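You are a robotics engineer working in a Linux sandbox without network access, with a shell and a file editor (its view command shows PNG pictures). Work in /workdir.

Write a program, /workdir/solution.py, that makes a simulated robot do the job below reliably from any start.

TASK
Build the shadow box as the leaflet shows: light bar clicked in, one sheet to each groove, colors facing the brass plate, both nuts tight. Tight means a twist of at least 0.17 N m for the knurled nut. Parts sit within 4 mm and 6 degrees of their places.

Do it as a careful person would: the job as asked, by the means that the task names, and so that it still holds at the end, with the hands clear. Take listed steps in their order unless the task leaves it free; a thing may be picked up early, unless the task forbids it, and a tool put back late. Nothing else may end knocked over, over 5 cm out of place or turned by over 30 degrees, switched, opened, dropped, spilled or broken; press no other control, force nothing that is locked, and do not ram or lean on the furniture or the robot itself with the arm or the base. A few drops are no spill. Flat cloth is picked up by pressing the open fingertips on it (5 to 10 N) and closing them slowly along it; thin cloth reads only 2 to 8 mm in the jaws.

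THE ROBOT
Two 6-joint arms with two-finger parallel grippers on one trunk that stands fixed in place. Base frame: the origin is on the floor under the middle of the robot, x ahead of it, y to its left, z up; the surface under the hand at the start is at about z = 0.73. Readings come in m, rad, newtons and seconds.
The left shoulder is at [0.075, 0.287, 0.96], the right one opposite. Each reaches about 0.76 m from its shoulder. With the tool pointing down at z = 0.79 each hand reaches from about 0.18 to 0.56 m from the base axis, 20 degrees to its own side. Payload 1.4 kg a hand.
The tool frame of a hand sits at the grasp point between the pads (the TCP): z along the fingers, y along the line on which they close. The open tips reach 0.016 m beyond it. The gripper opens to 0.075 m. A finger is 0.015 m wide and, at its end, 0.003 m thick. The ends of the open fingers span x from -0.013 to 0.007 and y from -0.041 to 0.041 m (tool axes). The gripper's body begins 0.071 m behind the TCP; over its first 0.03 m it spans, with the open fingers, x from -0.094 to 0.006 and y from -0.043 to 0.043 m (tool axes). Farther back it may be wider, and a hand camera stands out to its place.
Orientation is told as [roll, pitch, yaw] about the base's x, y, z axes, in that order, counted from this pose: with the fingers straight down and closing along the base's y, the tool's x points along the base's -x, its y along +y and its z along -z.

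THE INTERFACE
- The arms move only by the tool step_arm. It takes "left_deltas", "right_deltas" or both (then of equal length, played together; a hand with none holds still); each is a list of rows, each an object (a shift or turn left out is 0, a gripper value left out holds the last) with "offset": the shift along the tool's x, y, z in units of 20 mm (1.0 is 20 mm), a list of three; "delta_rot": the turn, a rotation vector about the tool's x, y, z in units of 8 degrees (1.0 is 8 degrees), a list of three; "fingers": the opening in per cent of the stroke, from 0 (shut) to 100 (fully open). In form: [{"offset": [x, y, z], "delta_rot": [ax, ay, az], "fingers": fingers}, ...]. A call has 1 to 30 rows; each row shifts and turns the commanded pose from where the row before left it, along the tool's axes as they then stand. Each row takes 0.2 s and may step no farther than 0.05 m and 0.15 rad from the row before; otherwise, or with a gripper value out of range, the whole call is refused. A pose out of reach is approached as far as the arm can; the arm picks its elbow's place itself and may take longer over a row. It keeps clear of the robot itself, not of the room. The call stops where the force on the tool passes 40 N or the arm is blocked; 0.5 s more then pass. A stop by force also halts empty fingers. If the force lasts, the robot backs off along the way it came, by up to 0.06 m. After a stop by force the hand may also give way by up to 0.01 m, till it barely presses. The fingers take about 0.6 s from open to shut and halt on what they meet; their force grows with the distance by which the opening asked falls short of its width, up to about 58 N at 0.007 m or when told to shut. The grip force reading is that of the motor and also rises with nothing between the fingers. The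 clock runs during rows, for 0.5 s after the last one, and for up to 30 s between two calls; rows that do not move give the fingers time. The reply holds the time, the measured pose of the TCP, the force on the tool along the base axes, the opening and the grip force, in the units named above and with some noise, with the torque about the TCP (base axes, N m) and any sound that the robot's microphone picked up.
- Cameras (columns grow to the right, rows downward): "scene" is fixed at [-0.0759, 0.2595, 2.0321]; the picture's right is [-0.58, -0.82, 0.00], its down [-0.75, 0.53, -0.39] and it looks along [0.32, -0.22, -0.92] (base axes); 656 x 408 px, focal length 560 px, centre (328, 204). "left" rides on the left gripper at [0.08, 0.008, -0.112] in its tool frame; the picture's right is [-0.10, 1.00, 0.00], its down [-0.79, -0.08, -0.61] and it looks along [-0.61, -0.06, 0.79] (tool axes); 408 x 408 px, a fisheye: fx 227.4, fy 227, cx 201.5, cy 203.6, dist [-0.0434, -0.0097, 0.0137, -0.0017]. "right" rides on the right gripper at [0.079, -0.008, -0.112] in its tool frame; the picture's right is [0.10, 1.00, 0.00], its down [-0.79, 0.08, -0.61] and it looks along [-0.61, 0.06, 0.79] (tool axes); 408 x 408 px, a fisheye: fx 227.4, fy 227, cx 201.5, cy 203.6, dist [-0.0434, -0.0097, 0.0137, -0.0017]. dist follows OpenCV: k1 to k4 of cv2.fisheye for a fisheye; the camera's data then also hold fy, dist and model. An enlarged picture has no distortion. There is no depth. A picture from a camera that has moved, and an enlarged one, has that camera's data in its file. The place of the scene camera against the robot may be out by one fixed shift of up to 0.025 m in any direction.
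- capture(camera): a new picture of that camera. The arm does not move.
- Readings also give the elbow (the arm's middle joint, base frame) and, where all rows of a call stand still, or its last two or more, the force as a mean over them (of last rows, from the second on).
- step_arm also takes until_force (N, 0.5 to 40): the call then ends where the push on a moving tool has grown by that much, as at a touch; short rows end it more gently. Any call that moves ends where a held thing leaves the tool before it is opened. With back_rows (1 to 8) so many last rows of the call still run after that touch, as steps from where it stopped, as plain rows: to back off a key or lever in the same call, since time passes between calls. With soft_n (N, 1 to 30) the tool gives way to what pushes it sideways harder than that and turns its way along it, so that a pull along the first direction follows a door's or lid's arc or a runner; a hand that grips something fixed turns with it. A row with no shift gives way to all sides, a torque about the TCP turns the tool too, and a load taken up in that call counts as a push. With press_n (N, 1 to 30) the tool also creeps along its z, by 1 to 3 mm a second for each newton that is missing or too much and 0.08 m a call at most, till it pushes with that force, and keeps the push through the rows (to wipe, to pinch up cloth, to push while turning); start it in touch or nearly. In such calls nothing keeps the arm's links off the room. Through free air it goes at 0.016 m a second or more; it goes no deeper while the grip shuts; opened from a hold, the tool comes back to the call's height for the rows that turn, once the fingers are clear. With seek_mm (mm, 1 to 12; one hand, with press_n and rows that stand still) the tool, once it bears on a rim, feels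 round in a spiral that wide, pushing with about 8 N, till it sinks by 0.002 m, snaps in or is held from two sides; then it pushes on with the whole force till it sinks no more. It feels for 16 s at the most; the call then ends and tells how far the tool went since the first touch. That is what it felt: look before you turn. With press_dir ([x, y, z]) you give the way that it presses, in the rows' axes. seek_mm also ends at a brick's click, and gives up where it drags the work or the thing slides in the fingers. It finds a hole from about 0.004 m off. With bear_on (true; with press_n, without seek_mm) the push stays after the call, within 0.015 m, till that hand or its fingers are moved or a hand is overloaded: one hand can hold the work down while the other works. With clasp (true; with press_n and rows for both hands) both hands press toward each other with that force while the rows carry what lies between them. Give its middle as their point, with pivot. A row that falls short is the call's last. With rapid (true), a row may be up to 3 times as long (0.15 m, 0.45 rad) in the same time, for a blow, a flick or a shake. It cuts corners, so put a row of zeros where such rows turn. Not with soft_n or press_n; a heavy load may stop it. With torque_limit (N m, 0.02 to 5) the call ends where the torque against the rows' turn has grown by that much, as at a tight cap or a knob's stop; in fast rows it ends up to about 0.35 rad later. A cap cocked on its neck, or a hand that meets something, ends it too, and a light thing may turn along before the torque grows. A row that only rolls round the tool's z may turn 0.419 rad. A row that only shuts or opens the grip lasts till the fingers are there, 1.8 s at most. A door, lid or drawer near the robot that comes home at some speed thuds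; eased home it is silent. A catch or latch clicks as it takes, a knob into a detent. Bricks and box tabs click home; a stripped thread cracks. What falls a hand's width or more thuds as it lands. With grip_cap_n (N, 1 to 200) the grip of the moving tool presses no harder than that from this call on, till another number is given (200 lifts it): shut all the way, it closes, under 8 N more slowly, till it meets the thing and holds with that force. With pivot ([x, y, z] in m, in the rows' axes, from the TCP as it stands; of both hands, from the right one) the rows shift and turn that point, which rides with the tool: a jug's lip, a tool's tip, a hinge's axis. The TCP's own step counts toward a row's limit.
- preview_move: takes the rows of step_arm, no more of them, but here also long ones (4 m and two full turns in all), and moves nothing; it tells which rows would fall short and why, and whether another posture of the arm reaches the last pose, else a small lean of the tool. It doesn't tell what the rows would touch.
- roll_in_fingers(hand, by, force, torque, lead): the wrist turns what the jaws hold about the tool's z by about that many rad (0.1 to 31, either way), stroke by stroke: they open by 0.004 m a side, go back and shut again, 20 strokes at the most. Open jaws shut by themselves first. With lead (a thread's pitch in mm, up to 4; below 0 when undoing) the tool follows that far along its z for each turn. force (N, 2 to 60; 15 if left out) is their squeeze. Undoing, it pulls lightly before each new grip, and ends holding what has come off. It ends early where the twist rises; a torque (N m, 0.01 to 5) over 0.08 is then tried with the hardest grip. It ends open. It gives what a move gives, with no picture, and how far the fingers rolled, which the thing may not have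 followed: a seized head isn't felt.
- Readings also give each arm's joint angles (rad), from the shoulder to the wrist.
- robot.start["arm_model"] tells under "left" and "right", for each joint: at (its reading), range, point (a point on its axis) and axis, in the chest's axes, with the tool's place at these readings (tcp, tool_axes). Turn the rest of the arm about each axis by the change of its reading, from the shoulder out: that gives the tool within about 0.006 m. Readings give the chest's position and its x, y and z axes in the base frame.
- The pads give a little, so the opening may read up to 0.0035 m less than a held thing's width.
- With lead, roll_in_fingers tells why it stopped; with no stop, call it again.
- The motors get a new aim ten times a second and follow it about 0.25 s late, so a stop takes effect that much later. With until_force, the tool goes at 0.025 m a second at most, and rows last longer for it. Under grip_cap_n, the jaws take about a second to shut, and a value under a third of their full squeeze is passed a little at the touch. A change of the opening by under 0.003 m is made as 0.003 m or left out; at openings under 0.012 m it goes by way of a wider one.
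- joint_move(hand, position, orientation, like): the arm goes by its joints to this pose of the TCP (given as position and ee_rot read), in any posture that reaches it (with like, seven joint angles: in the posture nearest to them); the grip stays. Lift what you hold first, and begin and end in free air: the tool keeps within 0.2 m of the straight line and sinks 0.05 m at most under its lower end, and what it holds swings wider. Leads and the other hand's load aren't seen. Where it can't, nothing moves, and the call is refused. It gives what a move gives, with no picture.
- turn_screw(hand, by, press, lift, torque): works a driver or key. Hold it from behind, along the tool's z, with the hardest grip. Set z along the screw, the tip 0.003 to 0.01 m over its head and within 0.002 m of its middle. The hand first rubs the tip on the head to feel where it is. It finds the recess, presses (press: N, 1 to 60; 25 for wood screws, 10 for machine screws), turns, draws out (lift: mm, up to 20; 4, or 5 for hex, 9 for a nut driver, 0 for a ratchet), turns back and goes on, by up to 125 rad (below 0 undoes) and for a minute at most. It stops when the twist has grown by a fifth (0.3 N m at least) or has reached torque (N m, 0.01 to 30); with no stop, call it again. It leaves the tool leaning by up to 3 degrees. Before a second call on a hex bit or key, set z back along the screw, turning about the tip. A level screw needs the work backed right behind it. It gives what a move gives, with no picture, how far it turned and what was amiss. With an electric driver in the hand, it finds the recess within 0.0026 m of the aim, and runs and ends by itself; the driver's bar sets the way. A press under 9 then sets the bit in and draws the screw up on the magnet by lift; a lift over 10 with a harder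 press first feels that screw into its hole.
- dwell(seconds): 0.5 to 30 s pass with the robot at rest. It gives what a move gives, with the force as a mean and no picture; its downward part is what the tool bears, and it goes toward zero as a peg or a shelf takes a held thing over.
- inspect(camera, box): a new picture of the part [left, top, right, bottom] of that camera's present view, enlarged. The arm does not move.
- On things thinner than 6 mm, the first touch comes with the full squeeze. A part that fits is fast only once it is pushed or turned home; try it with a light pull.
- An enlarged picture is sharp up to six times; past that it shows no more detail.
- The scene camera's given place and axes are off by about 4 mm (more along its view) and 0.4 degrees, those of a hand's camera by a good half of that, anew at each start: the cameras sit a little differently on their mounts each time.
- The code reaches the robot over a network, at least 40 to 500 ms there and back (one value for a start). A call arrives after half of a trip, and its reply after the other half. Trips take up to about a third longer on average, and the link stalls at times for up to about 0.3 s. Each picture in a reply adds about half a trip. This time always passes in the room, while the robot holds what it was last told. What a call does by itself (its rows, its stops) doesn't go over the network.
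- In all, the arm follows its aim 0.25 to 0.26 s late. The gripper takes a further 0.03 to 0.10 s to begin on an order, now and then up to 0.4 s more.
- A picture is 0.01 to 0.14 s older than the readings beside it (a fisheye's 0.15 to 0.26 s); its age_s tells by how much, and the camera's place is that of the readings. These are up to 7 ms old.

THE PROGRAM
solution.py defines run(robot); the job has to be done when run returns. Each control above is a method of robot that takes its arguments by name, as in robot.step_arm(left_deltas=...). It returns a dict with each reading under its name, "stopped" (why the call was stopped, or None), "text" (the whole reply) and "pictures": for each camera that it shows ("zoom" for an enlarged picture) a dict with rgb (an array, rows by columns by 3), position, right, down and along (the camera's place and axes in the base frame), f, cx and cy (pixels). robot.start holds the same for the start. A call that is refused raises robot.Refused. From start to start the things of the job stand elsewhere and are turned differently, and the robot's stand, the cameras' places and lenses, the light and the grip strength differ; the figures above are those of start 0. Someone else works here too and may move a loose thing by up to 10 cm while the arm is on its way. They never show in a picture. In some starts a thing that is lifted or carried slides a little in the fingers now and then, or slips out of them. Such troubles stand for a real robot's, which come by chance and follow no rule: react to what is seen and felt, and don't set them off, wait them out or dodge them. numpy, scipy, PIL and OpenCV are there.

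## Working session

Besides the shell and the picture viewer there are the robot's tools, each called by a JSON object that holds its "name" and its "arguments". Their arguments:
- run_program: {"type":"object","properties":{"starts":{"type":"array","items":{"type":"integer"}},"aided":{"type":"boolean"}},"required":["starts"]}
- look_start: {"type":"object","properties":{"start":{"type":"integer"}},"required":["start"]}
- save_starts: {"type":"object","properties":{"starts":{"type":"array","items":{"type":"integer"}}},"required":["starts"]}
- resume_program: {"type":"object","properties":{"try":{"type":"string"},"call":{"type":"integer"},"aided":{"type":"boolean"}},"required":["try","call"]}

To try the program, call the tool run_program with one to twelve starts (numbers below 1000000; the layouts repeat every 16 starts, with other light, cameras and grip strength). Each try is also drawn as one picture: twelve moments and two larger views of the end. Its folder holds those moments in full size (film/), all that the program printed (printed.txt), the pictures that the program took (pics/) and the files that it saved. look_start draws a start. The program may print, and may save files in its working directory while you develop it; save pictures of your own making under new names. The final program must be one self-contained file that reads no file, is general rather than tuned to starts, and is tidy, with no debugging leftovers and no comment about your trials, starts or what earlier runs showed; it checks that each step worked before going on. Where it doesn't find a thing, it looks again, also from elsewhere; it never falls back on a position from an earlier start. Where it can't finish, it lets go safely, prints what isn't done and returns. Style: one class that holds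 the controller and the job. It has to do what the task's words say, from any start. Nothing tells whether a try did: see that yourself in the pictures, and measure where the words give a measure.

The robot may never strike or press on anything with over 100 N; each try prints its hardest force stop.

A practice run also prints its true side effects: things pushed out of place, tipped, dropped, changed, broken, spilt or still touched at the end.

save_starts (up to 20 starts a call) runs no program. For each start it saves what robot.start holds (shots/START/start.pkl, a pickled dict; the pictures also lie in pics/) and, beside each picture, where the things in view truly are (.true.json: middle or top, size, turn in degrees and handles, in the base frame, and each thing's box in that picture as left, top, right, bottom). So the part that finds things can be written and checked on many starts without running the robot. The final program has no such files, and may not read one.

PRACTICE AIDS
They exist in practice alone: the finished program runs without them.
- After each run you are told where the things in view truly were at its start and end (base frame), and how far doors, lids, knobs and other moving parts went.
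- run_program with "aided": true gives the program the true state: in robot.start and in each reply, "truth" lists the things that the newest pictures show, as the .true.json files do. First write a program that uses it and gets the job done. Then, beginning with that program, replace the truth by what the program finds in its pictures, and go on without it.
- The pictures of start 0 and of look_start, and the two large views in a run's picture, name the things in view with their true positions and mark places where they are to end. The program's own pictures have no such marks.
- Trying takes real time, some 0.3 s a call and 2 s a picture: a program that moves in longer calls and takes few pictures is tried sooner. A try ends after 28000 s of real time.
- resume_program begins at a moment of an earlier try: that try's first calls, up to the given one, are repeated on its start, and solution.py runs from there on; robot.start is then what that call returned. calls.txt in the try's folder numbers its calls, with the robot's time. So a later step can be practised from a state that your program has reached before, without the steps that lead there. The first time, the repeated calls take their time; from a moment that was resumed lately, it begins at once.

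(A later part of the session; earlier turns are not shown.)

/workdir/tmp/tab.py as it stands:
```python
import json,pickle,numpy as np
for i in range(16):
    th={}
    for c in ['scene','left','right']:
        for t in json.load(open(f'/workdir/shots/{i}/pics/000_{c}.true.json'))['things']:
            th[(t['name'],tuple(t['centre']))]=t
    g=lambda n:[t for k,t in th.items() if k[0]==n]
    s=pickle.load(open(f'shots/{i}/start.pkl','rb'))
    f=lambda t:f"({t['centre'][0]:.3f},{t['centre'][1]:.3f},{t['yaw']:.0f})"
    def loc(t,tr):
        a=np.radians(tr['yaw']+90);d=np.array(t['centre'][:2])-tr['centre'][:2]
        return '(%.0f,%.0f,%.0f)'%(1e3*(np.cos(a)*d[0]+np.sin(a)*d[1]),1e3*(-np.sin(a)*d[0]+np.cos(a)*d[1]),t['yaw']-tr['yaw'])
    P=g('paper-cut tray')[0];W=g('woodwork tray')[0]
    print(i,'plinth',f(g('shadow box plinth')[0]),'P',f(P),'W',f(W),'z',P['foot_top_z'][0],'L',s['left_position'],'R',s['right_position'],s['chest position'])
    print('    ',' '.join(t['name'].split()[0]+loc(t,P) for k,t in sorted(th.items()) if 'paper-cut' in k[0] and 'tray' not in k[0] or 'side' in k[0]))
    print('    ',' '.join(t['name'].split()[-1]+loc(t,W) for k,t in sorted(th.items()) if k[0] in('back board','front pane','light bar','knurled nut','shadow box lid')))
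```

```bash
cd /workdir; cat src/a_math.py src/b_shapes.py
```

```text
"""Builds the shadow box with two arms and their hand cameras.

The arms' readings are several degrees off, so the program keeps a model of the scene: the
shape of every part, where it stands and how each arm errs. A Kalman filter fits that model
to the edges in each picture, and every move is aimed through it.
"""
from functools import lru_cache
from itertools import product
from types import SimpleNamespace

import cv2
import numpy as np
from scipy.spatial import ConvexHull
from scipy.spatial.transform import Rotation

MM = 0.001
DEG = np.pi / 180
X, Y, Z = np.eye(3)


# ---------------------------------------------------------------- rigid motions

def turn(vector):
    return cv2.Rodrigues(np.asarray(vector, float))[0]


def frame(position=(0, 0, 0), rotation=None):
    pose = np.eye(4)
    pose[:3, 3] = position
    if rotation is not None:
        pose[:3, :3] = rotation
    return pose


def spot(x=0.0, y=0.0, z=0.0, yaw=0.0):
    return frame((x, y, z), turn(Z * yaw))


def spin(vector):
    return frame(rotation=turn(vector))


def inverse(pose):
    return frame(-pose[:3, :3].T @ pose[:3, 3], pose[:3, :3].T)


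def carry(pose, points):
    return np.asarray(points) @ pose[:3, :3].T + pose[:3, 3]


def nudge(twist):
    return frame(twist[:3], turn(twist[3:]))


def twist_of(pose):
    return np.r_[pose[:3, 3], Rotation.from_matrix(pose[:3, :3]).as_rotvec()]


def adjoint(pose):
    """Maps a small motion in a frame's own axes to the same motion about the base origin."""
    rotation, matrix = pose[:3, :3], np.zeros((6, 6))
    matrix[:3, :3] = matrix[3:, 3:] = rotation
    matrix[:3, 3:] = np.cross(pose[:3, 3], rotation.T).T
    return matrix


def between(first, second, share):
    step = twist_of(inverse(first) @ second)
    return first @ nudge(step * share)


def lifted(pose, height):
    return spot(z=height) @ pose


def heading(pose):
    return np.arctan2(pose[1, 0], pose[0, 0])


def wrap(angle):
    return (angle + np.pi) % (2 * np.pi) - np.pi


def unit(vectors):
    return vectors / (np.linalg.norm(vectors, axis=-1, keepdims=True) + 1e-12)


# ---------------------------------------------------------------- the arms

HANDS = {"left": 1, "right": -1}
DOWN = np.diag([-1.0, 1.0, -1.0])
SHOULDER = np.array([0.06, 0.3, 0.96])
SHOULDER_OUT, UPPER_ARM, WRIST = 0.02, 0.264, 0.074
FOREARM, ELBOW_BEND = np.hypot(0.245, 0.06), np.arctan2(0.06, 0.245)
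TCP_FROM_WRIST = np.array([0.044, 0.0, 0.1663])
JOINT_LOW = np.array([-2.583, -1.536, ELBOW_BEND + 0.15, -1.536, 0.035, -2.059])
JOINT_HIGH = np.array([3.019, 2.059, 3.054, 1.536, 3.107, 2.059])
LINK_MASS = np.array([1.2, 1.0, 0.4, 0.4, 0.7])


def pointing(yaw=0.0, tilt=0.0, lean=0.0):
    """Tool axes: fingers down, tilted away from the camera's side, leant, then turned."""
    return turn(Z * yaw) @ turn(X * lean) @ turn(-Y * tilt) @ DOWN


def shoulder(hand):
    return SHOULDER * [1, HANDS[hand], 1]


def chain(hand, joints):
    """A point on each joint's axis, the axes, and the tool's pose."""
    side = HANDS[hand]
    base = turn(-Z * side * joints[0])
    out, across = base[:, 0], base[:, 1]
    fore = joints[1] + joints[2] - ELBOW_BEND
    wrist = base @ turn(Y * (joints[1:4].sum() - np.pi))
    tool = wrist @ turn(X * side * (joints[4] - np.pi / 2)) @ turn(Z * side * joints[5]) @ DOWN
    links = [shoulder(hand), SHOULDER_OUT * out,
             UPPER_ARM * (np.sin(joints[1]) * out + np.cos(joints[1]) * Z),
             FOREARM * (np.sin(fore) * out + np.cos(fore) * Z), -WRIST * wrist[:, 2], np.zeros(3)]
    points = np.cumsum(links, axis=0)
    axes = np.array([-side * Z, across, across, across, side * wrist[:, 0], -side * tool[:, 2]])
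    return points, axes, frame(points[5] + tool @ TCP_FROM_WRIST, tool)


def solve(hand, pose):
    """Joint angles for a tool pose; past full stretch the elbow's angle tells by how much."""
    side = HANDS[hand]
    centre = carry(pose, -TCP_FROM_WRIST) - shoulder(hand)
    azimuth = np.arctan2(centre[1], centre[0])
    m = turn(-Z * azimuth) @ pose[:3, :3] @ DOWN
    pitch, swing = np.arctan2(m[0, 2], m[2, 2]), -np.arcsin(np.clip(m[1, 2], -1, 1))
    out = np.hypot(centre[0], centre[1]) - SHOULDER_OUT + WRIST * np.sin(pitch)
    up = centre[2] + WRIST * np.cos(pitch)
    cosine = (out ** 2 + up ** 2 - UPPER_ARM ** 2 - FOREARM ** 2) / (2 * UPPER_ARM * FOREARM)
    elbow = np.arccos(max(cosine, -1)) if cosine <= 1 else 1 - cosine
    lift = np.arctan2(out, up) - np.arctan2(FOREARM * np.sin(elbow),
                                            UPPER_ARM + FOREARM * np.cos(elbow))
    elbow += ELBOW_BEND
    return np.array([-side * azimuth, lift, elbow, pitch + np.pi - lift - elbow,
                     side * swing + np.pi / 2, side * np.arctan2(m[1, 0], m[1, 1])])


def joint_room(hand, pose):
    """Angle left to the nearest joint limit; below zero the pose is out of reach."""
    joints = solve(hand, pose)
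    room = np.minimum(joints - JOINT_LOW, JOINT_HIGH - joints)
    room[2] /= 2
    return room.min()


def gravity_torques(points, axes, tool):
    centres = np.array([(points[1] + points[2]) / 2, (points[2] + points[3]) / 2, points[4],
                        points[4], carry(tool, [-0.04, 0, -0.1])])
    masses = 9.8 * LINK_MASS * (np.arange(1, 6) >= np.arange(6)[:, None])
    moments = masses @ centres - masses.sum(1)[:, None] * points
    return axes[:, 1] * moments[:, 0] - axes[:, 0] * moments[:, 1]


# ---------------------------------------------------------------- shapes (millimetres)

D = dict(plL=112, plW=61.8, plH=26, mx0=71, mx1=85.5, my=50.2, md=12, bx=60.4, by0=30.4, by1=39.5, rx=99.1,
         rr=3, rH=167, rT=153,
         sT=7, sW=50, sH=132, gp=13, gw=2, gm=4, gl=10, gb=-1, g0=12,
         shW=76.5, shT=1, shH=112,
         bL=60, bW=4.3, bH=19, lp=14.5, lw=2.5,
         lL=112, lW=62, lH=10, hr=4, hx=99.1, kr=11, k0=24, k1=36, ks=6,
         nr=11.5, nH=14, nh=3,
         tX=130, tY=160, tH=25, tw=4, tc=12, rkL=45, rk0=1.5, rk1=9, rkH=14, srL=30, sr0=7.5, sr1=15, srH=14)


def solid(points, tone=0, edges=True):
    """A convex piece. Its tone tells if its outline is darker (-1) than what lies behind."""
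    hull = ConvexHull(np.array(points, float) * MM, qhull_options="Qt")
    piece = SimpleNamespace(planes=[np.unique(hull.equations.round(7), axis=0)], edges=[],
                            corners=[hull.points[hull.vertices]])
    for face, other in enumerate(hull.neighbors if edges else []):
        for k in np.flatnonzero(other > face):
            first, second = hull.equations[face, :3], hull.equations[other[k], :3]
            if first @ second < 0.9999:
                ends = hull.points[np.delete(hull.simplices[face], k)]
                piece.edges.append([*ends.ravel(), *first, *second, first @ second > 0.9, tone])
    return piece


def block(xs, ys, zs, **kind):
    return solid(list(product(xs, ys, zs)), **kind)


def ring(x, y, z, radius, count=24):
    angles = np.arange(count) * 2 * np.pi / count
    return [(x + radius * np.cos(a), y + radius * np.sin(a), z) for a in angles]


def rod(x, y, radius, low, high, count=24, **kind):
    return solid(ring(x, y, low, radius, count) + ring(x, y, high, radius, count), **kind)


def lines(points, normal, closed=True):
    """Edges that lie in a face: the rim of a slot, the border of a print."""
    points = np.array(points, float) * MM
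    pairs = list(zip(points, np.roll(points, -1, axis=0)))[:None if closed else -1]
    return SimpleNamespace(planes=[], corners=[],
                           edges=[[*a, *b, *normal, *normal, False, 0] for a, b in pairs])


def rectangle(xs, ys, z):
    return lines([(xs[0], ys[0], z), (xs[1], ys[0], z), (xs[1], ys[1], z), (xs[0], ys[1], z)], Z)


def shape(*pieces):
    return SimpleNamespace(planes=[p for piece in pieces for p in piece.planes],
                           corners=[c for piece in pieces for c in piece.corners],
                           edges=np.array([e for piece in pieces for e in piece.edges], float))


def both(size):
    return -size, size


def plinth_shape():
    d = SimpleNamespace(**D)
    pieces = [block(both(d.plL), both(d.plW), (0, d.plH), tone=-1),
              rectangle(both(d.bx), (d.by0, d.by1), d.plH)]
    for s in (-1, 1):
        pieces += [rectangle((s * d.mx0, s * d.mx1), both(d.my), d.plH),
                   rod(s * d.rx, 0, d.rr, d.plH - 1, d.rH, 16)]
    return shape(*pieces)


def side_shape():
    d = SimpleNamespace(**D)
    T, W, H = d.sT, d.sW, d.sH
    pieces = [block(both(T), both(W), (0, H), tone=-1)]
    pieces[0].edges = [e for e in pieces[0].edges if min(e[0], e[3]) < 0 or min(e[2], e[5]) < MM]
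    teeth = [(T, -W, H)]
    for k in range(-3, 4):
        y = k * d.gp
        teeth += [(T, y - d.gm, H), (d.gb, y - d.gm, H), (d.gb, y + d.gm, H), (T, y + d.gm, H)]
        pieces.append(lines([(T, y - d.gm, H), (T, y - d.gw, H - d.gl), (T, y - d.gw, d.g0),
                             (T, y + d.gw, d.g0), (T, y + d.gw, H - d.gl), (T, y + d.gm, H)],
                            X, closed=False))
    return shape(*pieces, lines(teeth + [(T, W, H)], Z, closed=False))


def sheet_shape():
    d = SimpleNamespace(**D)
    return shape(block(both(d.shW), both(d.shT), (0, d.shH)))


def bar_shape():
    d = SimpleNamespace(**D)
    lamps = [rectangle((x - d.lw, x + d.lw), both(d.lw), d.bH) for x in (np.arange(8) - 3.5) * d.lp]
    return shape(block(both(d.bL), both(d.bW), (0, d.bH)), *lamps)


def lid_shape():
    d = SimpleNamespace(**D)
    holes = [lines(ring(x, 0, d.lH, d.hr, 12), Z) for x in both(d.hx)]
    return shape(block(both(d.lL), both(d.lW), (0, d.lH), tone=-1), rod(0, 0, d.kr, d.k0, d.k1), *holes)


def nut_shape():
    d = SimpleNamespace(**D)
    return shape(rod(0, 0, d.nr, 0, d.nH), lines(ring(0, 0, d.nH, d.nh, 12), Z))


def tray_shape(sheet_racks, side_racks=()):
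    d = SimpleNamespace(**D)
    pieces = []
    for s in (-1, 1):
        for w in (0, d.tw):
            pieces += [lines([(s * (d.tX - w), y, d.tH) for y in both(d.tY - d.tc)], Z, closed=False),
                       lines([(x, s * (d.tY - w), d.tH) for x in both(d.tX - d.tc)], Z, closed=False)]
        pieces += [block((s * d.tX, s * (d.tX - d.tw)), both(d.tY), (0, d.tH), edges=False),
                   block(both(d.tX), (s * d.tY, s * (d.tY - d.tw)), (0, d.tH), edges=False)]
        for x, y in sheet_racks:
            pieces.append(block((x - d.rkL, x + d.rkL), (y + s * d.rk0, y + s * d.rk1), (5, 5 + d.rkH)))
        for x, y in side_racks:
            pieces.append(block((x + s * d.sr0, x + s * d.sr1), (y - d.srL, y + d.srL), (5, 5 + d.srH)))
    return shape(*pieces)


@lru_cache(maxsize=None)
def hand_shape(gap):
    """Fingers, body and camera in the tool frame, a little oversize."""
    half = gap / MM / 2
    pieces = [block((-96, 10), both(48), (-100, -69), edges=False),
              rod(-44, 0, 32, -190, -100, 8, edges=False)]
    for s in (-1, 1):
        sections = [(17.5, -9, 6, 3.5), (-4, -22, 8.5, 9), (-71, -96, 8.5, 34)]
        for pair in zip(sections, sections[1:]):
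            pieces.append(solid([(x, s * (half + y), z) for z, back, front, thick in pair
                                 for x in (back, front) for y in (-0.5, thick)], edges=False))
    return shape(*pieces)


PAPER_RACKS = [(-38, y) for y in (-124, -62, 0, 62, 124)]
SIDE_RACKS = [(95, -75), (95, 75)]
WOOD_RACKS = [(0, 78), (0, 128)]
TABLE = 0.73
TRAY_FLOOR = 5 * MM
```

```bash
cd /workdir; cat src/c_vision.py src/d_filter.py dev/dbg.py tmp/t1.py
```

```text
# ---------------------------------------------------------------- pictures

def project(picture, points):
    """Pixels of points given in the camera's frame."""
    if "dist" in picture:
        radius = np.hypot(points[..., 0], points[..., 1]) + 1e-12
        angle = np.arctan2(radius, points[..., 2])
        scale = angle * np.polyval([*picture["dist"][::-1], 1], angle ** 2) / radius
    else:
        scale = 1 / np.maximum(points[..., 2], 1e-6)
    focal = picture["f"], picture.get("fy", picture["f"])
    return points[..., :2] * scale[..., None] * focal + (picture["cx"], picture["cy"])


def in_picture(picture, pixels, border=3):
    size = np.array(picture["rgb"].shape[1::-1])
    inside = ((pixels > border) & (pixels < size - border)).all(-1)
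    if "dist" in picture:
        inside &= np.linalg.norm(pixels - size / 2, axis=-1) < 0.53 * size[0]
    return inside


def pick(image, pixels):
    grid = (pixels - 0.5).astype(np.float32)
    return cv2.remap(image, grid[..., 0], grid[..., 1], cv2.INTER_LINEAR,
                     borderMode=cv2.BORDER_REPLICATE)


def screened(points, eye, planes):
    """Which points a convex piece hides from the eye."""
    start = points @ planes[:, :3].T + planes[:, 3] + 0.25 * MM
    slope = planes[:, :3] @ eye + planes[:, 3] + 0.25 * MM - start
    share = -start / np.where(abs(slope) < 1e-12, 1e-12, slope)
    enters = np.where(slope < 0, share, 0).max(1, initial=0)
    leaves = np.where(slope >= 0, share, 1).min(1, initial=1)
    return enters < leaves


def edge_profiles(picture, marks, reach):
    """Strength (0 to 1) and slope of colour steps across each mark, at half-pixel steps."""
    steps = np.arange(-2 * reach - 1, 2 * reach + 2) / 2
    across = marks.pixels[:, None] + steps[:, None] * marks.normals[:, None]
    along = marks.normals[:, None, ::-1] * (-1.5, 1.5)
    strips = [pick(picture["smooth"], across + k * along) for k in (-1, 0, 1)]
    strip = sum(strips) / 3
    change = strip[:, 2:] - strip[:, :-2]
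    slope = np.linalg.norm(change, axis=2)
    askew = np.linalg.norm(strips[2] - strips[0], axis=2)[:, 1:-1] / 3
    contrast = (slope - askew - picture["grain"]) / (strip[:, 1:-1].mean(2) + 30)
    strength = np.clip(contrast / 0.07, 0, None)
    strength = strength / (1 + strength)
    strength[change.sum(2) * marks.tones[:, None] > 0] *= 0.3
    peak = np.zeros_like(slope, bool)
    peak[:, 1:-1] = (slope[:, 1:-1] >= slope[:, 2:]) & (slope[:, 1:-1] > slope[:, :-2])
    return strength * peak * in_picture(picture, across[:, 1:-1], 1), slope


def nearest_edges(strength, slope, spread):
    """Distance to the likeliest edge across each mark, and that edge's strength."""
    steps = (np.arange(strength.shape[1]) - strength.shape[1] // 2) / 2
    best = (strength * np.exp(-0.5 * (steps / spread) ** 2)).argmax(1).clip(1, len(steps) - 2)
    rows = np.arange(len(best))
    before, middle, after = (slope[rows, best + k] for k in (-1, 0, 1))
    shift = (before - after) / np.minimum(2 * (before - 2 * middle + after), -1e-6)
    return steps[best] + shift.clip(-0.5, 0.5) / 2, strength[rows, best]


def likeliest_shift(strength, modes, rng):
    """Anneals a swarm over the uncertain directions; modes holds pixels per sigma."""
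    sizes = np.sqrt((modes ** 2).mean(0))
    swarm = rng.normal(size=(1500, len(sizes))) * 1.3
    swarm[0] = 0
    middle, rows = strength.shape[1] // 2, np.arange(len(strength)) * strength.shape[1]
    blur = max(sizes[0] / 2.5, 1.2)
    while True:
        width = int(4 * blur) + 1
        field = strength.copy()
        for k in range(1, width):
            fade = np.exp(-0.5 * (k / 2 / blur) ** 2)
            np.maximum(field[:, k:], strength[:, :-k] * fade, out=field[:, k:])
            np.maximum(field[:, :-k], strength[:, k:] * fade, out=field[:, :-k])
        cells = (swarm @ modes.T * 2 + middle + 0.5).astype(int).clip(0, 2 * middle)
        scores = field.ravel()[cells + rows].mean(1) - 0.002 * (swarm ** 2).sum(1)
        elite = swarm[np.argsort(-scores)[:100]]
        if blur < 0.8:
            return elite[0]
        swarm = np.repeat(elite, 12, axis=0)
        swarm += rng.normal(size=swarm.shape) * np.minimum(0.5 * blur / sizes, 0.6)
        swarm[:100] = elite
        blur /= 1.3


# ---------------------------------------------------------------- the job

# An arm's errors: joint zeros, sag per N m, its base, its camera's mount, and what is left.
ZERO, SAG, BASE, MOUNT, REST = (slice(6 * k, 6 * k + 6) for k in range(5))
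REST_SPREAD = np.repeat([0.7 * MM, 0.2 * DEG], 3)
ARM_SPREAD = np.r_[np.array([1, 1, 1, 2.5, 2.5, 2.5]) * DEG,
                   np.array([0.01, 0.1, 0.15, 0.6, 0.6, 0.01]) * DEG,
                   np.repeat([5 * MM, 0.6 * DEG], 3), np.repeat([2 * MM, 0.25 * DEG], 3), REST_SPREAD]


def spread(x=0.05, y=0.05, z=0.05, roll=0.02, pitch=0.02, yaw=0.02):
    """Standard deviations of a pose, from millimetres and degrees."""
    return np.array([x * MM, y * MM, z * MM, roll * DEG, pitch * DEG, yaw * DEG])


class ShadowBoxJob:
    def __init__(self, robot):
        self.robot = robot
        self.rng = np.random.default_rng(0)
        self.parts = {}
        self.arms = {hand: SimpleNamespace(index=30 * k, errors=np.zeros(30), joints=None)
                     for k, hand in enumerate(HANDS)}
        self.covariance = np.diag(np.tile(ARM_SPREAD, 2) ** 2)
        self.note(robot.start)
        for hand, arm in self.arms.items():
            arm.lens = robot.start["pictures"].get(hand) or robot.capture(camera=hand)["pictures"][hand]
            arm.mount = inverse(arm.read) @ self.given_camera(arm.lens)
            arm.aim = arm.read

    # ------------------------------------------------------------ the model of the scene

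    def note(self, reply):
        """Takes in the readings; the farther an arm has gone, the less its last sight holds."""
        self.reply = reply
        for hand, arm in self.arms.items():
            angles = Rotation.from_euler("xyz", reply[hand + "_ee_rot"]).as_matrix()
            arm.read = frame(reply[hand + "_position"], angles @ DOWN)
            arm.gap = reply[hand + "_finger_gap"]
            arm.force = np.array(reply[hand + "_force"])
            joints = solve(hand, arm.read)
            if arm.joints is not None:
                self.fade(arm, np.exp(-0.01 - np.linalg.norm(joints - arm.joints) / 0.8))
            arm.joints = joints

    def fade(self, arm, kept):
        rest = np.arange(30)[REST] + arm.index
        arm.errors[REST] *= kept
        self.covariance[rest] *= kept
        self.covariance[:, rest] *= kept
        self.covariance[rest, rest] += REST_SPREAD ** 2 * (1 - kept ** 2)

    @staticmethod
    def given_camera(picture):
        axes = np.array([picture["right"], picture["down"], picture["along"]]).T
        return frame(picture["position"], Rotation.from_matrix(axes).as_matrix())

    def put(self, name, pose, doubt, parent=None, form=None):
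        """Enters a part anew, at a pose in its parent's frame: a part, a hand or the room."""
        if name not in self.parts:
            self.parts[name] = SimpleNamespace(index=len(self.covariance), form=form)
            self.covariance = np.pad(self.covariance, (0, 6))
        part = self.parts[name]
        part.pose, part.parent = pose, parent
        own = np.arange(6) + part.index
        self.covariance[own] = self.covariance[:, own] = 0
        self.covariance[own, own] = doubt ** 2

    def loosen(self, name, doubt):
        own = np.arange(6) + self.parts[name].index
        self.covariance[own, own] += doubt ** 2

    def true_tool(self, hand, joints):
        """Where the tool truly is at these readings, and how that follows from the errors."""
        arm, base = self.arms[hand], frame(shoulder(hand))
        torques = gravity_torques(*chain(hand, joints))
        points, axes, tool = chain(hand, joints + arm.errors[ZERO] + arm.errors[SAG] * torques)
        tool = base @ nudge(arm.errors[BASE]) @ inverse(base) @ tool @ nudge(arm.errors[REST])
        slopes = np.zeros((6, len(self.covariance)))
        own = slopes[:, arm.index:arm.index + 30]
        own[:, ZERO] = np.c_[np.cross(points, axes), axes].T
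        own[:, SAG] = own[:, ZERO] * torques
        own[:, BASE], own[:, REST] = adjoint(base), adjoint(tool)
        return tool, slopes

    def locate(self, name):
        """Pose of a part or a tool in the room, with its slopes along the filter's state."""
        if name is None:
            return np.eye(4), np.zeros((6, len(self.covariance)))
        if name in self.arms:
            return self.true_tool(name, self.arms[name].joints)
        part = self.parts[name]
        pose, slopes = self.locate(part.parent)
        pose = pose @ part.pose
        slopes[:, part.index:part.index + 6] = adjoint(pose)
        return pose, slopes

    def where(self, name):
        return self.locate(name)[0]

    def camera(self, hand):
        arm = self.arms[hand]
        pose, slopes = self.locate(hand)
        pose = pose @ arm.mount @ nudge(arm.errors[MOUNT])
        slopes[:, arm.index:arm.index + 30][:, MOUNT] = adjoint(pose)
        return pose, slopes

    def state(self):
        return ({hand: arm.errors.copy() for hand, arm in self.arms.items()},
                {name: part.pose for name, part in self.parts.items()})

    def set_state(self, state, change):
        for hand, arm in self.arms.items():
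            arm.errors = state[0][hand] + change[arm.index:arm.index + 30]
        for name, part in self.parts.items():
            part.pose = state[1][name] @ nudge(change[part.index:part.index + 6])

    # ------------------------------------------------------------ seeing

    def photo(self, hand, points=None, margin=8):
        """A picture from a hand, enlarged about these points if any are given."""
        if points is None:
            picture = self.robot.capture(camera=hand)["pictures"][hand]
        else:
            lens = self.arms[hand].lens
            pixels = project(lens, carry(inverse(self.camera(hand)[0]), points))
            size = np.array(lens["rgb"].shape[1::-1])
            pixels = pixels.clip(0.08 * size, 0.92 * size)
            middle = (pixels.min(0) + pixels.max(0)) / 2
            half = np.maximum(np.ptp(pixels, axis=0) / 2 + margin, 30)
            box = np.r_[middle - half, middle + half].clip(0.04 * size[0], 0.96 * size[0])
            picture = self.robot.inspect(camera=hand, box=[int(v) for v in box])["pictures"]["zoom"]
        return self.develop(hand, picture)

    def develop(self, hand, picture):
        smooth = cv2.GaussianBlur(picture["rgb"].astype(np.float32), (0, 0), 0.6)
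        grain = np.median(np.linalg.norm(smooth[:, 1:] - smooth[:, :-1], axis=2))
        return dict(picture, hand=hand, smooth=smooth, grain=0.5 * grain + 0.3)

    def in_sight(self, points, eye):
        """Which points no part and no hand hides."""
        seen = np.ones(len(points), bool)
        forms = {name: part.form for name, part in self.parts.items()}
        forms.update({hand: hand_shape(round(arm.gap, 3)) for hand, arm in self.arms.items()})
        for name, form in forms.items():
            back = inverse(self.where(name))
            own, own_eye = carry(back, points), carry(back, eye)
            for planes in form.planes:
                seen[seen] = ~screened(own[seen], own_eye, planes)
        return seen

    def marks_on(self, picture, names):
        """Points along the parts' edges that the picture should show."""
        camera = self.camera(picture["hand"])[0]
        found = []
        for number, name in enumerate(names):
            pose, edges = self.where(name), self.parts[name].form.edges
            to_camera = inverse(camera) @ pose
            rays = unit(inverse(to_camera)[:3, 3] - edges[:, :3])
            facing = np.c_[(edges[:, 6:9] * rays).sum(1), (edges[:, 9:12] * rays).sum(1)]
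            outline = facing.prod(1) < 0
            shown = outline | (facing.min(1) > 0) & (edges[:, 12] == 0)
            ends = project(picture, carry(to_camera, edges[:, :6].reshape(-1, 2, 3)))
            lengths = np.linalg.norm(ends[:, 1] - ends[:, 0], axis=1)
            counts = np.round(np.minimum(lengths / 5, 150) + 0.15).astype(int) * shown
            which = np.repeat(np.arange(len(edges)), counts)
            share = (np.arange(len(which)) - (np.cumsum(counts) - counts)[which] + 0.5) / counts[which]
            edges, course = edges[which], edges[which, 3:6] - edges[which, :3]
            own = edges[:, :3] + share[:, None] * course
            found.append(np.c_[carry(pose, own), own, unit(course), edges[:, 6:9] + edges[:, 9:12],
                               edges[:, 13] * outline[which], np.full(len(own), number), which, share])
        table = np.vstack(found)
        ahead = carry(inverse(camera), table[:, :3])
        table = table[in_picture(picture, project(picture, ahead)) & (ahead[:, 2] > 0.01)]
        table = table[self.in_sight(table[:, :3], camera[:3, 3])]
        return SimpleNamespace(own=table[:, 3:6], course=table[:, 6:9], outward=table[:, 9:12],
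                               tone=table[:, 12], part=table[:, 13].astype(int), names=names,
                               edge=table[:, 14].astype(int), share=table[:, 15])

    def lay(self, picture, marks):
        """Lays the marks over the picture; slopes tells how the state shifts them crosswise."""
        camera, camera_slopes = self.camera(picture["hand"])
        count = len(marks.own)
        marks.pixels, marks.normals = np.zeros((2, count, 2))
        marks.tones, marks.scales = np.zeros((2, count))
        marks.slopes = np.zeros((count, len(self.covariance)))
        for number, name in enumerate(marks.names):
            mine = marks.part == number
            pose, slopes = self.locate(name)
            points = carry(pose, marks.own[mine])
            pixels = project(picture, carry(inverse(camera), points))
            flow = np.stack([project(picture, carry(inverse(camera), points + 1e-5 * axis)) - pixels
                             for axis in np.eye(3)], axis=2) / 1e-5
            normals = unit(np.einsum("nij,nj->ni", flow, marks.course[mine] @ pose[:3, :3].T))
            normals = normals[:, ::-1] * (-1, 1)
            pull = np.einsum("ni,nij->nj", normals, flow)
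            outward = (pull * (marks.outward[mine] @ pose[:3, :3].T)).sum(1)
            marks.pixels[mine], marks.normals[mine] = pixels, normals
            marks.tones[mine] = marks.tone[mine] * np.sign(outward)
            marks.scales[mine] = np.linalg.norm(pull, axis=1)
            marks.slopes[mine] = np.c_[pull, np.cross(points, pull)] @ (slopes - camera_slopes)

    def match(self, picture, names):
        """Fits the named parts to a picture and returns the fit, without taking it over."""
        start, change = self.state(), np.zeros(len(self.covariance))
        values, vectors = np.linalg.eigh(self.covariance)
        root = vectors * np.sqrt(values.clip(0))
        fit = SimpleNamespace(start=start, change=change, covariance=self.covariance, quality=0.0,
                              count=0, surprise=0.0)
        marks = self.marks_on(picture, names)
        if len(marks.own) < 12:
            return fit
        self.lay(picture, marks)
        modes = marks.slopes @ root
        reach = int(min(3 * np.sqrt((modes ** 2).sum(1).max()) + 4, 90))
        _, sizes, ways = np.linalg.svd(modes, full_matrices=False)
        ways = ways[sizes > 0.5 * np.sqrt(len(modes))][:8]
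        white = np.zeros(len(root))
        if len(ways):
            few = slice(None, None, len(modes) // 500 + 1)
            strength = edge_profiles(picture, marks, reach)[0]
            white = likeliest_shift(strength[few], modes[few] @ ways.T, self.rng) @ ways
        for number, slack in enumerate((3.0, 2.0, 1.5, 1.0, 1.0)):
            self.set_state(start, root @ white)
            if number in (0, 2):
                marks = self.marks_on(picture, names)
            if len(marks.own) < 12:
                self.set_state(start, change)
                return fit
            self.lay(picture, marks)
            noise = np.hypot(0.35, 0.12 * MM * marks.scales)
            offsets, strength = nearest_edges(*edge_profiles(picture, marks, 7), 1.5 * slack * noise[:, None] / 0.5)
            modes, step = marks.slopes @ root, np.zeros(len(root))
            for _ in range(3):
                misses = (offsets - modes @ step) / (slack * noise)
                weights = strength / (1 + misses ** 2 / 2) ** 2 / (2.5 * noise) ** 2
                information = np.eye(len(root)) + modes.T @ (modes * weights[:, None])
                step = np.linalg.solve(information, modes.T @ (weights * offsets) - white)
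            white = white + step
        misses = (offsets - modes @ step) / noise
        marks.hits = np.minimum(2 * strength, 1) * np.exp(-misses ** 2 / 4.5)
        marks.offsets, marks.strength = offsets - modes @ step, strength
        marks.targets = marks.pixels + offsets[:, None] * marks.normals
        fit.change, fit.covariance = root @ white, root @ np.linalg.solve(information, root.T)
        fit.quality, fit.count, fit.surprise = marks.hits.mean(), len(misses), np.linalg.norm(white)
        fit.marks = marks
        self.set_state(start, change)
        return fit

    def adopt(self, fit):
        self.set_state(fit.start, fit.change)
        self.covariance = (fit.covariance + fit.covariance.T) / 2

    def see(self, picture, *names, least=0.4):
        """Updates the model from a picture if the named parts are found in it."""
        fit = self.match(picture, names)
        if fit.quality >= least:
            self.adopt(fit)
        return fit.quality >= least

    def outline(self, *names):
        return np.vstack([carry(self.where(name), corners) for name in names
                          for corners in self.parts[name].form.corners])


np.set_printoptions(precision=2, suppress=True, linewidth=200)
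def overlay(job, picture, fit=None, names=None, sc=2):
    im = cv2.resize(picture['rgb'][..., ::-1], None, fx=sc, fy=sc, interpolation=cv2.INTER_CUBIC)
    if fit is not None and hasattr(fit, 'marks'): m = fit.marks; hits = m.hits
    else:
        m = job.marks_on(picture, names); job.lay(picture, m); hits = np.ones(len(m.own))
    for p, h in zip(m.pixels, hits):
        cv2.circle(im, (int(p[0]*sc*16-8), int(p[1]*sc*16-8)), 7*sc, (0, 255, 0) if h > .4 else (0, 0, 255), -1, cv2.LINE_AA, 4)
    return im
def sheet(ims, name, n=4):
    ims = list(ims); ims += [ims[0]*0]*(-len(ims) % n)
    cv2.imwrite(name, np.vstack([np.hstack(ims[i:i+n]) for i in range(0, len(ims), n)]))
def show(pose): 
    t = twist_of(pose); return '%s %s' % (np.round(t[:3]/MM, 1), np.round(t[3:]/DEG, 2))
def seed_truth(job, truth):
    T = {}
    for t in truth: T.setdefault(t['name'], []).append(t)
    P = lambda t: spot(*t['centre'][:2], t['foot_top_z'][0], t['yaw']*DEG)
    job.put('plinth', P(T['shadow box plinth'][0]), spread(.5, .5, yaw=.4), form=plinth_shape())
    job.put('paper tray', P(T['paper-cut tray'][0]), spread(1, 1, yaw=.4), form=tray_shape(PAPER_RACKS, SIDE_RACKS))
    job.put('wood tray', P(T['woodwork tray'][0]), spread(1, 1, yaw=.4), form=tray_shape(WOOD_RACKS))
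    for k, t in enumerate(sorted(T['grooved side'], key=lambda t: t['centre'][0])): job.put('side%d' % k, P(t), spread(1, 1, .2, .2, .5, .5), form=side_shape())
    for k, t in enumerate(T['knurled nut']): job.put('nut%d' % k, P(t), spread(1, 1, .2), form=nut_shape())
    job.put('lid', P(T['shadow box lid'][0]), spread(1, 1, .2, yaw=.5), form=lid_shape())
    job.put('bar', P(T['light bar'][0]), spread(1, 1, .2, yaw=.5), form=bar_shape())
    for n, t in T.items():
        if t[0]['size'][1] == .002: job.put(n.split()[0], P(t[0]), spread(1, 2, .3, 2, .1, .5), form=sheet_shape())
import pickle,json,time
exec(''.join(open(f).read() for f in['src/a_math.py','src/b_shapes.py','src/c_vision.py','src/d_filter.py','dev/dbg.py']))
L=[l for l in pickle.load(open('runs/005_start14/log.pkl','rb')) if l['tag']=='plinth']
job=ShadowBoxJob(SimpleNamespace(start=pickle.load(open('shots/14/start.pkl','rb'))))
seed_truth(job,json.load(open('shots/14/pics/000_scene.true.json'))['things'])
ims=[]
for l in L:
    job.note(l['r']);h=l['cam'];p=job.develop(h,l['pic']);t=time.time()
    a=job.where(h);f=job.match(p,['plinth'])
    if f.quality>.4: job.adopt(f)
    print(h,'q %.2f n %d s %.1f'%(f.quality,f.count,f.surprise),show(inverse(a)@job.where(h)),'%.2fs'%(time.time()-t))
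    ims.append(overlay(job,p,names=list(job.parts),sc=1))
for h,a in job.arms.items(): print(h,a.errors[:12]/DEG,show(nudge(a.errors[BASE])),show(nudge(a.errors[MOUNT])))
sheet(ims[::4],'tmp/m.png')
```

```bash
cd /workdir; cat dev/lib0.py; cat tmp/f1.py; python3 tmp/tab.py | head -40
```

```text
import numpy as np, time, pickle
from scipy.spatial.transform import Rotation as Rot
np.set_printoptions(precision=4,suppress=True,linewidth=200)
R0=np.diag([-1.,1,-1])
def ori(yaw=0,pitch=0,roll=0): return Rot.from_euler('xyz',[roll,pitch,yaw],degrees=True).as_matrix()@R0
def rotv(v): return Rot.from_rotvec(v).as_matrix()
def rz(a): return rotv([0,0,a])
LO=np.array([-2.583,-1.536,0.035,-1.536,0.035,-2.059]);HI=np.array([3.019,2.059,3.054,1.536,3.107,2.059])
def ik(h,p,R):
    s=1 if h=='left' else -1
    W=np.array(p)-0.1663*R[:,2]-0.044*R[:,0]-[0.06,0.3*s,0.96]
    az=np.arctan2(W[1],W[0])
    th,a,b=Rot.from_matrix(rz(-az)@R@R0).as_euler('YXZ')
    r=np.hypot(W[0],W[1])-0.02+0.074*np.sin(th);z=W[2]+0.074*np.cos(th)
    L1,L2,off=0.264,np.hypot(.245,.06),np.arctan2(.06,.245)
    c=(r*r+z*z-L1*L1-L2*L2)/(2*L1*L2)
    if abs(c)>1: return None
    e=np.arccos(c);q2=np.arctan2(r,z)-np.arctan2(L2*np.sin(e),L1+L2*np.cos(e));q4=e+off
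    return np.array([-s*az,q2,q4,th+np.pi-q2-q4,s*a+np.pi/2,s*b])
def margin(h,p,R):
    q=ik(h,p,R)
    return -1 if q is None else min((q-LO).min(),(HI-q).min())
def fish(P,X):
    c=(np.atleast_2d(X)-P['position'])@np.array([P['right'],P['down'],P['along']]).T
    if 'dist' not in P: return np.c_[P['cx']+P['f']*c[:,0]/c[:,2],P['cy']+P['f']*c[:,1]/c[:,2]]
    r=np.hypot(c[:,0],c[:,1])+1e-12;t=np.arctan2(r,c[:,2]);k=P['dist']
    d=t*(1+k[0]*t**2+k[1]*t**4+k[2]*t**6+k[3]*t**8)/r
    return np.c_[P['cx']+P['f']*c[:,0]*d,P['cy']+P['fy']*c[:,1]*d]
LOG=open('log.txt','w')
def say(*a): print(*a,file=LOG,flush=True)
class B:
    def __init__(s,robot):
        s.robot=robot; s.r=robot.start; s.cmd={h:s.pose(h) for h in('left','right')}; s.log=[]
        s.mount={}
        for h in s.cmd:
            P=dict(robot.start['pictures'][h]) if h in robot.start['pictures'] else robot.capture(camera=h)['pictures'][h];p,R=s.pose(h)
            P['position']=R.T@(P['position']-p)
            for k in('right','down','along'):P[k]=R.T@P[k]
            s.mount[h]=P
    def pose(s,h): return np.array(s.r[h+'_position']),Rot.from_euler('xyz',s.r[h+'_ee_rot']).as_matrix()@R0
    def rows(s,h,p,R,step=0.03,rs=0.12):
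        p0,Ra=s.cmd[h]; p=np.array(p,float)
        rv=Rot.from_matrix(Ra.T@R).as_rotvec()
        n=int(max(1,np.ceil(np.linalg.norm(p-p0)/step),np.ceil(np.linalg.norm(rv)/rs)))
        out=[];Rc=Ra
        for i in range(n):
            out.append({'offset':list(Rc.T@(p-p0)/n/0.02),'delta_rot':list(rv/n/np.radians(8))})
            Rc=Rc@Rot.from_rotvec(rv/n).as_matrix()
            if margin(h,p0+(p-p0)*(i+1)/n,Rc)<0.01:
                say('UNREACHABLE',h,p,i,n,ik(h,p0+(p-p0)*(i+1)/n,Rc));return []
        s.cmd[h]=(p,R)
        return out
    def go(s,h,p,R,step=0.03,rs=0.12,**k):
        rows=s.rows(h,p,R,step,rs)
        t=time.time()
        for i in range(0,len(rows),30):
            s.r=s.robot.step_arm(**{h+'_deltas':rows[i:i+30]},**k)
        s.rep(h,time.time()-t)
        return bool(rows)
    def grip(s,h,mm,n=1,**k):
        s.r=s.robot.step_arm(**{h+'_deltas':[{'fingers':mm/0.75}]*n},**k)
        say('grip',h,mm,s.r[h+'_finger_gap'],s.r[h+'_grip_force'],s.r['stopped'])
    def rep(s,h,dt=0):
        p,R=s.pose(h);c=s.cmd[h]
        say(h,'t',s.r['t'],'p',p,'err mm',np.round((p-c[0])*1e3,1),'deg',np.round(np.degrees(Rot.from_matrix(R@c[1].T).as_rotvec()),2),'F',s.r[h+'_force'],'T',s.r[h+'_torque'],'q',s.r[h+'_joint angles'],s.r['stopped'],'%.1fs'%dt)
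    def shot(s,cam,box=None,tag=''):
        r=s.robot.capture(camera=cam) if box is None else s.robot.inspect(camera=cam,box=box)
        p=r['pictures'][cam if box is None else 'zoom']
        s.log.append(dict(cam=cam,box=box,pic=p,tag=tag,truth=r.get('truth'),r={k:v for k,v in s.r.items() if k not in('pictures',)}))
        return p
    def look(s,h,pts,m=12,tag=''):
        p,R=s.pose(h);u=fish(s.mount[h],(np.array(pts)-p)@R)
        lo=np.clip(u.min(0)-m,0,408);hi=np.clip(u.max(0)+m,0,408)
        try: return s.shot(h,[int(lo[0]),int(lo[1]),int(hi[0]),int(hi[1])],tag)
        except s.robot.Refused as e: say('refused',e)
    def save(s): pickle.dump(s.log,open('log.pkl','wb'))
def corners(t):
    a=np.radians(t['yaw']);sz=np.array(t['size'])/2
    return np.array([[i,j,k] for i in(-1,1) for j in(-1,1) for k in(-1,1)])*sz@rz(a).T+t['centre']
def fk(h,q):
    s=1 if h=='left' else -1
    az=-s*q[0];th=q[1]+q[2]+q[3]-np.pi
    R=rz(az)@Rot.from_euler('YXZ',[th,s*(q[4]-np.pi/2),s*q[5]]).as_matrix()@R0
    f=q[1]+q[2]-np.arctan2(.06,.245);L2=np.hypot(.245,.06)
    r=.02+.264*np.sin(q[1])+L2*np.sin(f)-.074*np.sin(th);z=.264*np.cos(q[1])+L2*np.cos(f)-.074*np.cos(th)
    return np.array([.06+r*np.cos(az),.3*s+r*np.sin(az),.96+z])+.1663*R[:,2]+.044*R[:,0],R
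def play(b,h,qs,**k):
    rows=[]
    for q in qs: rows+=b.rows(h,*fk(h,q),step=.048,rs=.145)
    b.r=b.robot.step_arm(**{h+'_deltas':rows},**k)
import sys;sys.path.insert(0,'dev')
from fit0 import *
from scipy.optimize import least_squares
L=[l for l in pickle.load(open('runs/005_start14/log.pkl','rb')) if l['tag']=='plinth']
O=T(rz(np.radians(175)),[.379,-.006,.73])
def model(d,eye):
    H,mx0,mx1,my,bx,by0,by1,rx,rr,W=d
    E=boxedges([-.112,-W,0],[.112,W,H])+rect(mx0,mx1,-my,my,H)+rect(-mx1,-mx0,-my,my,H)+rect(-bx,bx,by0,by1,H)
    for s in(-1,1):
        v=eye[:2]-[s*rx,0];v=np.r_[-v[1],v[0],0]/np.linalg.norm(v)*rr
        for k in(-1,1):E.append((np.array([s*rx,0,H+.005])+k*v,np.array([s*rx,0,.15])+k*v))
    return E
d=np.array([.022,.07,.086,.051,.061,.028,.038,.098,.003,.062])
N=[max(2,int(np.linalg.norm(p-q)/.004)) for p,q in model(d,np.ones(3))]
sides=[T(rz(np.radians(-89)),[x,y,.735]) for x,y in((.284,.189),(.434,.192))]
def build(eye):
    X,D,I=sample(model(d,eye),N);v=~hidden(X,eye,[([-.112,-d[9],0],[.112,d[9],d[0]])])
    for S in sides:
        Q=inv(S)@O;v&=~hidden(ap(Q,X),ap(Q,eye),[([-.011,-.054,0],[.011,.054,.136])])
    return X[v],D[v],np.arange(len(X))[v]
res=[locate(l['pic'],inv(camT(l['pic']))@O,build,R=60,K=5) for l in L]
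for it in range(4):
    good=[i for i,r in enumerate(res) if r[1]['score']>230]
    Hs=0;gs=0
    for i in good:
        M,f=res[i];P=L[i]['pic'];eye=inv(M)[:3,3]
        def rr(x): return ((proj(P,ap(ex(x[:6])@M,sample(model(d+x[6:],eye),N)[0][f['I']]))-f['tg'])*f['n']).sum(1)
        r=rr(np.zeros(16));J=np.array([(rr(e*1e-5)-r)/1e-5 for e in np.eye(16)]).T
        w=np.clip((f['g']-.04)/.15,0,1)/(1+(r/1)**2);H=J.T@(J*w[:,None]);g=J.T@(w*r)
        K=H[6:,:6]@np.linalg.inv(H[:6,:6]);Hs=Hs+H[6:,6:]-K@H[:6,6:];gs=gs+g[6:]-K@g[:6]
    d=d-np.linalg.solve(Hs,gs);print(len(good),d*1e3)
    res=[refine(l['pic'],prep(l['pic']),r[0],build,rads=(4,3,2,2)) for l,r in zip(L,res)]
ims=[]
for l,(M,f) in zip(L,res):
    h=l['cam'];tool=T(Rot.from_euler('xyz',l['r'][h+'_ee_rot']).as_matrix()@R0,l['r'][h+'_position'])
    C=camT(l['pic']);true=O@inv(M)@inv(C)@tool
    print(h,'%4.0f'%f['score'],'%.2f'%np.median(abs(f['r'])),'dp',np.round((true[:3,3]-tool[:3,3])*1e3,1),'dR tool',np.round(np.degrees(lg(inv(tool)@true)[3:]),1),l['r'][h+'_joint angles'])
    ims.append(draw(l['pic'],proj(l['pic'],ap(M,f['X'])),None,1,abs(f['r'])<1))
pickle.dump((L,res),open('tmp/res1.pkl','wb'))
ims=ims[::4]+[ims[0]*0]
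cv2.imwrite('tmp/m.png',np.vstack([np.hstack(ims[i:i+4]) for i in range(0,12,4)]))
0 plinth (0.324,-0.066,-170) P (0.310,0.240,-90) W (0.305,-0.327,-92) z 0.73 L [0.261, 0.0784, 1.0109] R [0.308, -0.3003, 1.0104] [0.0, 0.0001, 0.96]
     cat(126,38,0) fir(64,38,0) grooved(-75,-95,0) grooved(75,-95,0) moon(-61,38,0) rabbit(2,38,0) squirrel(-122,38,0)
     board(128,-1,0) pane(80,-0,0) nut(25,-101,180) nut(24,101,180) bar(24,-0,0) lid(-83,0,0)
1 plinth (0.403,-0.030,25) P (0.402,0.308,-87) W (0.410,-0.300,-90) z 0.73 L [0.2547, 0.4792, 0.9861] R [0.3164, -0.1096, 0.9563] [-0.0, -0.0001, 0.96]
     cat(126,38,0) fir(64,38,0) grooved(-75,-95,0) grooved(75,-95,0) moon(-61,38,0) rabbit(2,38,0) squirrel(-122,37,0)
     board(127,0,0) pane(77,0,0) nut(24,-101,180) nut(63,114,-51) bar(24,0,0) lid(-83,0,0)
2 plinth (0.332,-0.071,-37) P (0.360,0.240,-90) W (0.355,-0.355,-89) z 0.73 L [0.3258, 0.0788, 0.9567] R [0.3963, -0.2998, 0.9555] [0.0001, -0.0001, 0.96]
     cat(126,38,0) fir(64,38,0) grooved(-75,-95,0) grooved(75,-95,0) moon(-61,38,0) rabbit(2,38,0) squirrel(-122,38,0)
     board(126,-0,0) pane(76,-0,0) nut(20,99,49) nut(87,114,195) bar(24,-0,0) lid(-83,0,0)
3 plinth (0.367,-0.042,25) P (0.410,0.240,-90) W (0.410,-0.350,-90) z 0.73 L [0.3222, 0.0887, 0.9569] R [0.3079, -0.1264, 0.9565] [-0.0001, 0.0001, 0.9599]
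     cat(126,38,0) fir(64,38,0) grooved(-75,-95,0) grooved(75,-95,0) moon(-61,38,0) rabbit(2,38,0) squirrel(-122,38,0)
     board(129,0,0) pane(79,0,0) nut(24,-101,180) nut(93,114,-7) bar(24,0,0) lid(-83,0,0)
4 plinth (0.405,0.001,42) P (0.460,0.290,-90) W (0.460,-0.300,-90) z 0.73 L [0.3519, 0.1712, 0.9563] R [0.3025, -0.1323, 0.9804] [-0.0001, 0.0, 0.96]
     cat(126,38,0) fir(64,38,0) grooved(-75,-95,0) grooved(75,-95,0) moon(-61,38,0) rabbit(2,38,0) squirrel(-122,38,0)
     board(126,0,0) pane(76,0,0) nut(24,-101,180) nut(39,114,-15) bar(24,0,0) lid(-83,0,0)
5 plinth (0.320,-0.131,-32) P (0.360,0.190,-90) W (0.360,-0.400,-90) z 0.73 L [0.2716, 0.0369, 0.957] R [0.3962, -0.301, 0.9555] [0.0, -0.0, 0.9601]
     cat(126,38,0) fir(64,38,0) grooved(-75,-95,0) grooved(75,-95,0) moon(-61,38,0) rabbit(2,38,0) squirrel(-122,38,0)
     board(126,0,0) pane(76,0,0) nut(15,-114,104) nut(24,101,180) bar(24,0,0) lid(-83,0,0)
6 plinth (0.401,0.011,-28) P (0.410,0.290,-90) W (0.407,-0.302,-89) z 0.73 L [0.3057, 0.1341, 0.9789] R [0.2744, -0.4489, 1.0143] [0.0002, 0.0001, 0.9602]
     cat(126,38,0) fir(64,38,0) grooved(-75,-95,0) grooved(75,-95,0) moon(-61,38,0) rabbit(2,38,0) squirrel(-122,38,0)
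     board(130,1,0) pane(80,1,0) nut(24,-101,180) nut(64,108,-52) bar(24,-0,0) lid(-83,-1,0)
7 plinth (0.451,-0.071,87) P (0.399,0.213,-86) W (0.410,-0.400,-90) z 0.73 L [0.3257, 0.0793, 0.9567] R [0.2431, -0.4848, 0.9781] [-0.0001, 0.0001, 0.96]
     cat(127,37,0) fir(65,38,0) grooved(-75,-95,0) grooved(76,-96,0) moon(-61,37,0) rabbit(3,38,0) squirrel(-122,38,0)
     board(129,0,0) pane(79,0,0) nut(54,101,94) nut(119,107,114) bar(24,0,0) lid(-83,0,0)
8 plinth (0.328,-0.025,76) P (0.353,0.258,-89) W (0.360,-0.350,-90) z 0.73 L [0.3559, 0.1704, 0.9564] R [0.3981, -0.2995, 0.955] [-0.0001, -0.0001, 0.9601]
     cat(127,38,0) fir(65,38,0) grooved(-75,-95,0) grooved(75,-95,0) moon(-60,38,0) rabbit(3,38,0) squirrel(-121,38,0)
     board(129,0,0) pane(79,0,0) nut(24,101,180) nut(95,-106,145) bar(24,0,0) lid(-83,0,0)
9 plinth (0.303,0.010,-6) P (0.310,0.290,-90) W (0.305,-0.288,-90) z 0.73 L [0.3015, 0.1412, 0.9879] R [0.3051, -0.3005, 0.9856] [-0.0, 0.0, 0.9601]
     cat(126,38,0) fir(64,38,0) grooved(-75,-95,0) grooved(75,-95,0) moon(-61,38,0) rabbit(2,38,0) squirrel(-122,38,0)
     board(130,-1,0) pane(80,0,0) nut(23,-101,180) nut(126,-114,73) bar(10,23,177) lid(-83,1,0)
10 plinth (0.480,-0.045,77) P (0.460,0.240,-90) W (0.460,-0.350,-90) z 0.73 L [0.3365, 0.5131, 0.9575] R [0.3075, -0.1286, 1.0039] [-0.0, 0.0, 0.9601]
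     cat(126,38,0) fir(64,38,0) grooved(-75,-95,0) grooved(75,-95,0) moon(-61,38,0) rabbit(2,38,0) squirrel(-122,38,0)
     board(129,0,0) pane(79,0,0) nut(24,-101,180) nut(99,108,60) bar(24,0,0) lid(-83,0,0)
11 plinth (0.460,0.080,-168) P (0.455,0.352,-90) W (0.460,-0.250,-90) z 0.73 L [0.2807, 0.1784, 1.0228] R [0.2859, -0.4214, 0.9531] [-0.0001, -0.0001, 0.9602]
     cat(126,39,0) fir(64,39,0) grooved(-74,-95,0) grooved(76,-94,0) moon(-60,38,0) rabbit(2,38,0) squirrel(-122,38,0)
     board(129,0,0) pane(79,0,0) nut(7,105,247) nut(53,-105,180) bar(24,0,0) lid(-83,0,0)
12 plinth (0.488,-0.068,166) P (0.510,0.240,-90) W (0.510,-0.350,-90) z 0.73 L [0.2724, 0.4513, 0.9987] R [0.2547, -0.4749, 0.9748] [-0.0001, 0.0001, 0.9601]
     cat(126,38,0) fir(64,38,0) grooved(-75,-95,0) grooved(75,-95,0) moon(-61,38,0) rabbit(2,38,0) squirrel(-122,38,0)
     board(129,0,0) pane(79,0,0) nut(24,101,180) nut(98,-105,216) bar(24,0,0) lid(-83,0,0)
13 plinth (0.424,-0.090,-104) P (0.410,0.190,-90) W (0.410,-0.400,-90) z 0.73 L [0.3276, 0.078, 0.956] R [0.3166, -0.2351, 0.9557] [0.0001, 0.0001, 0.96]
```

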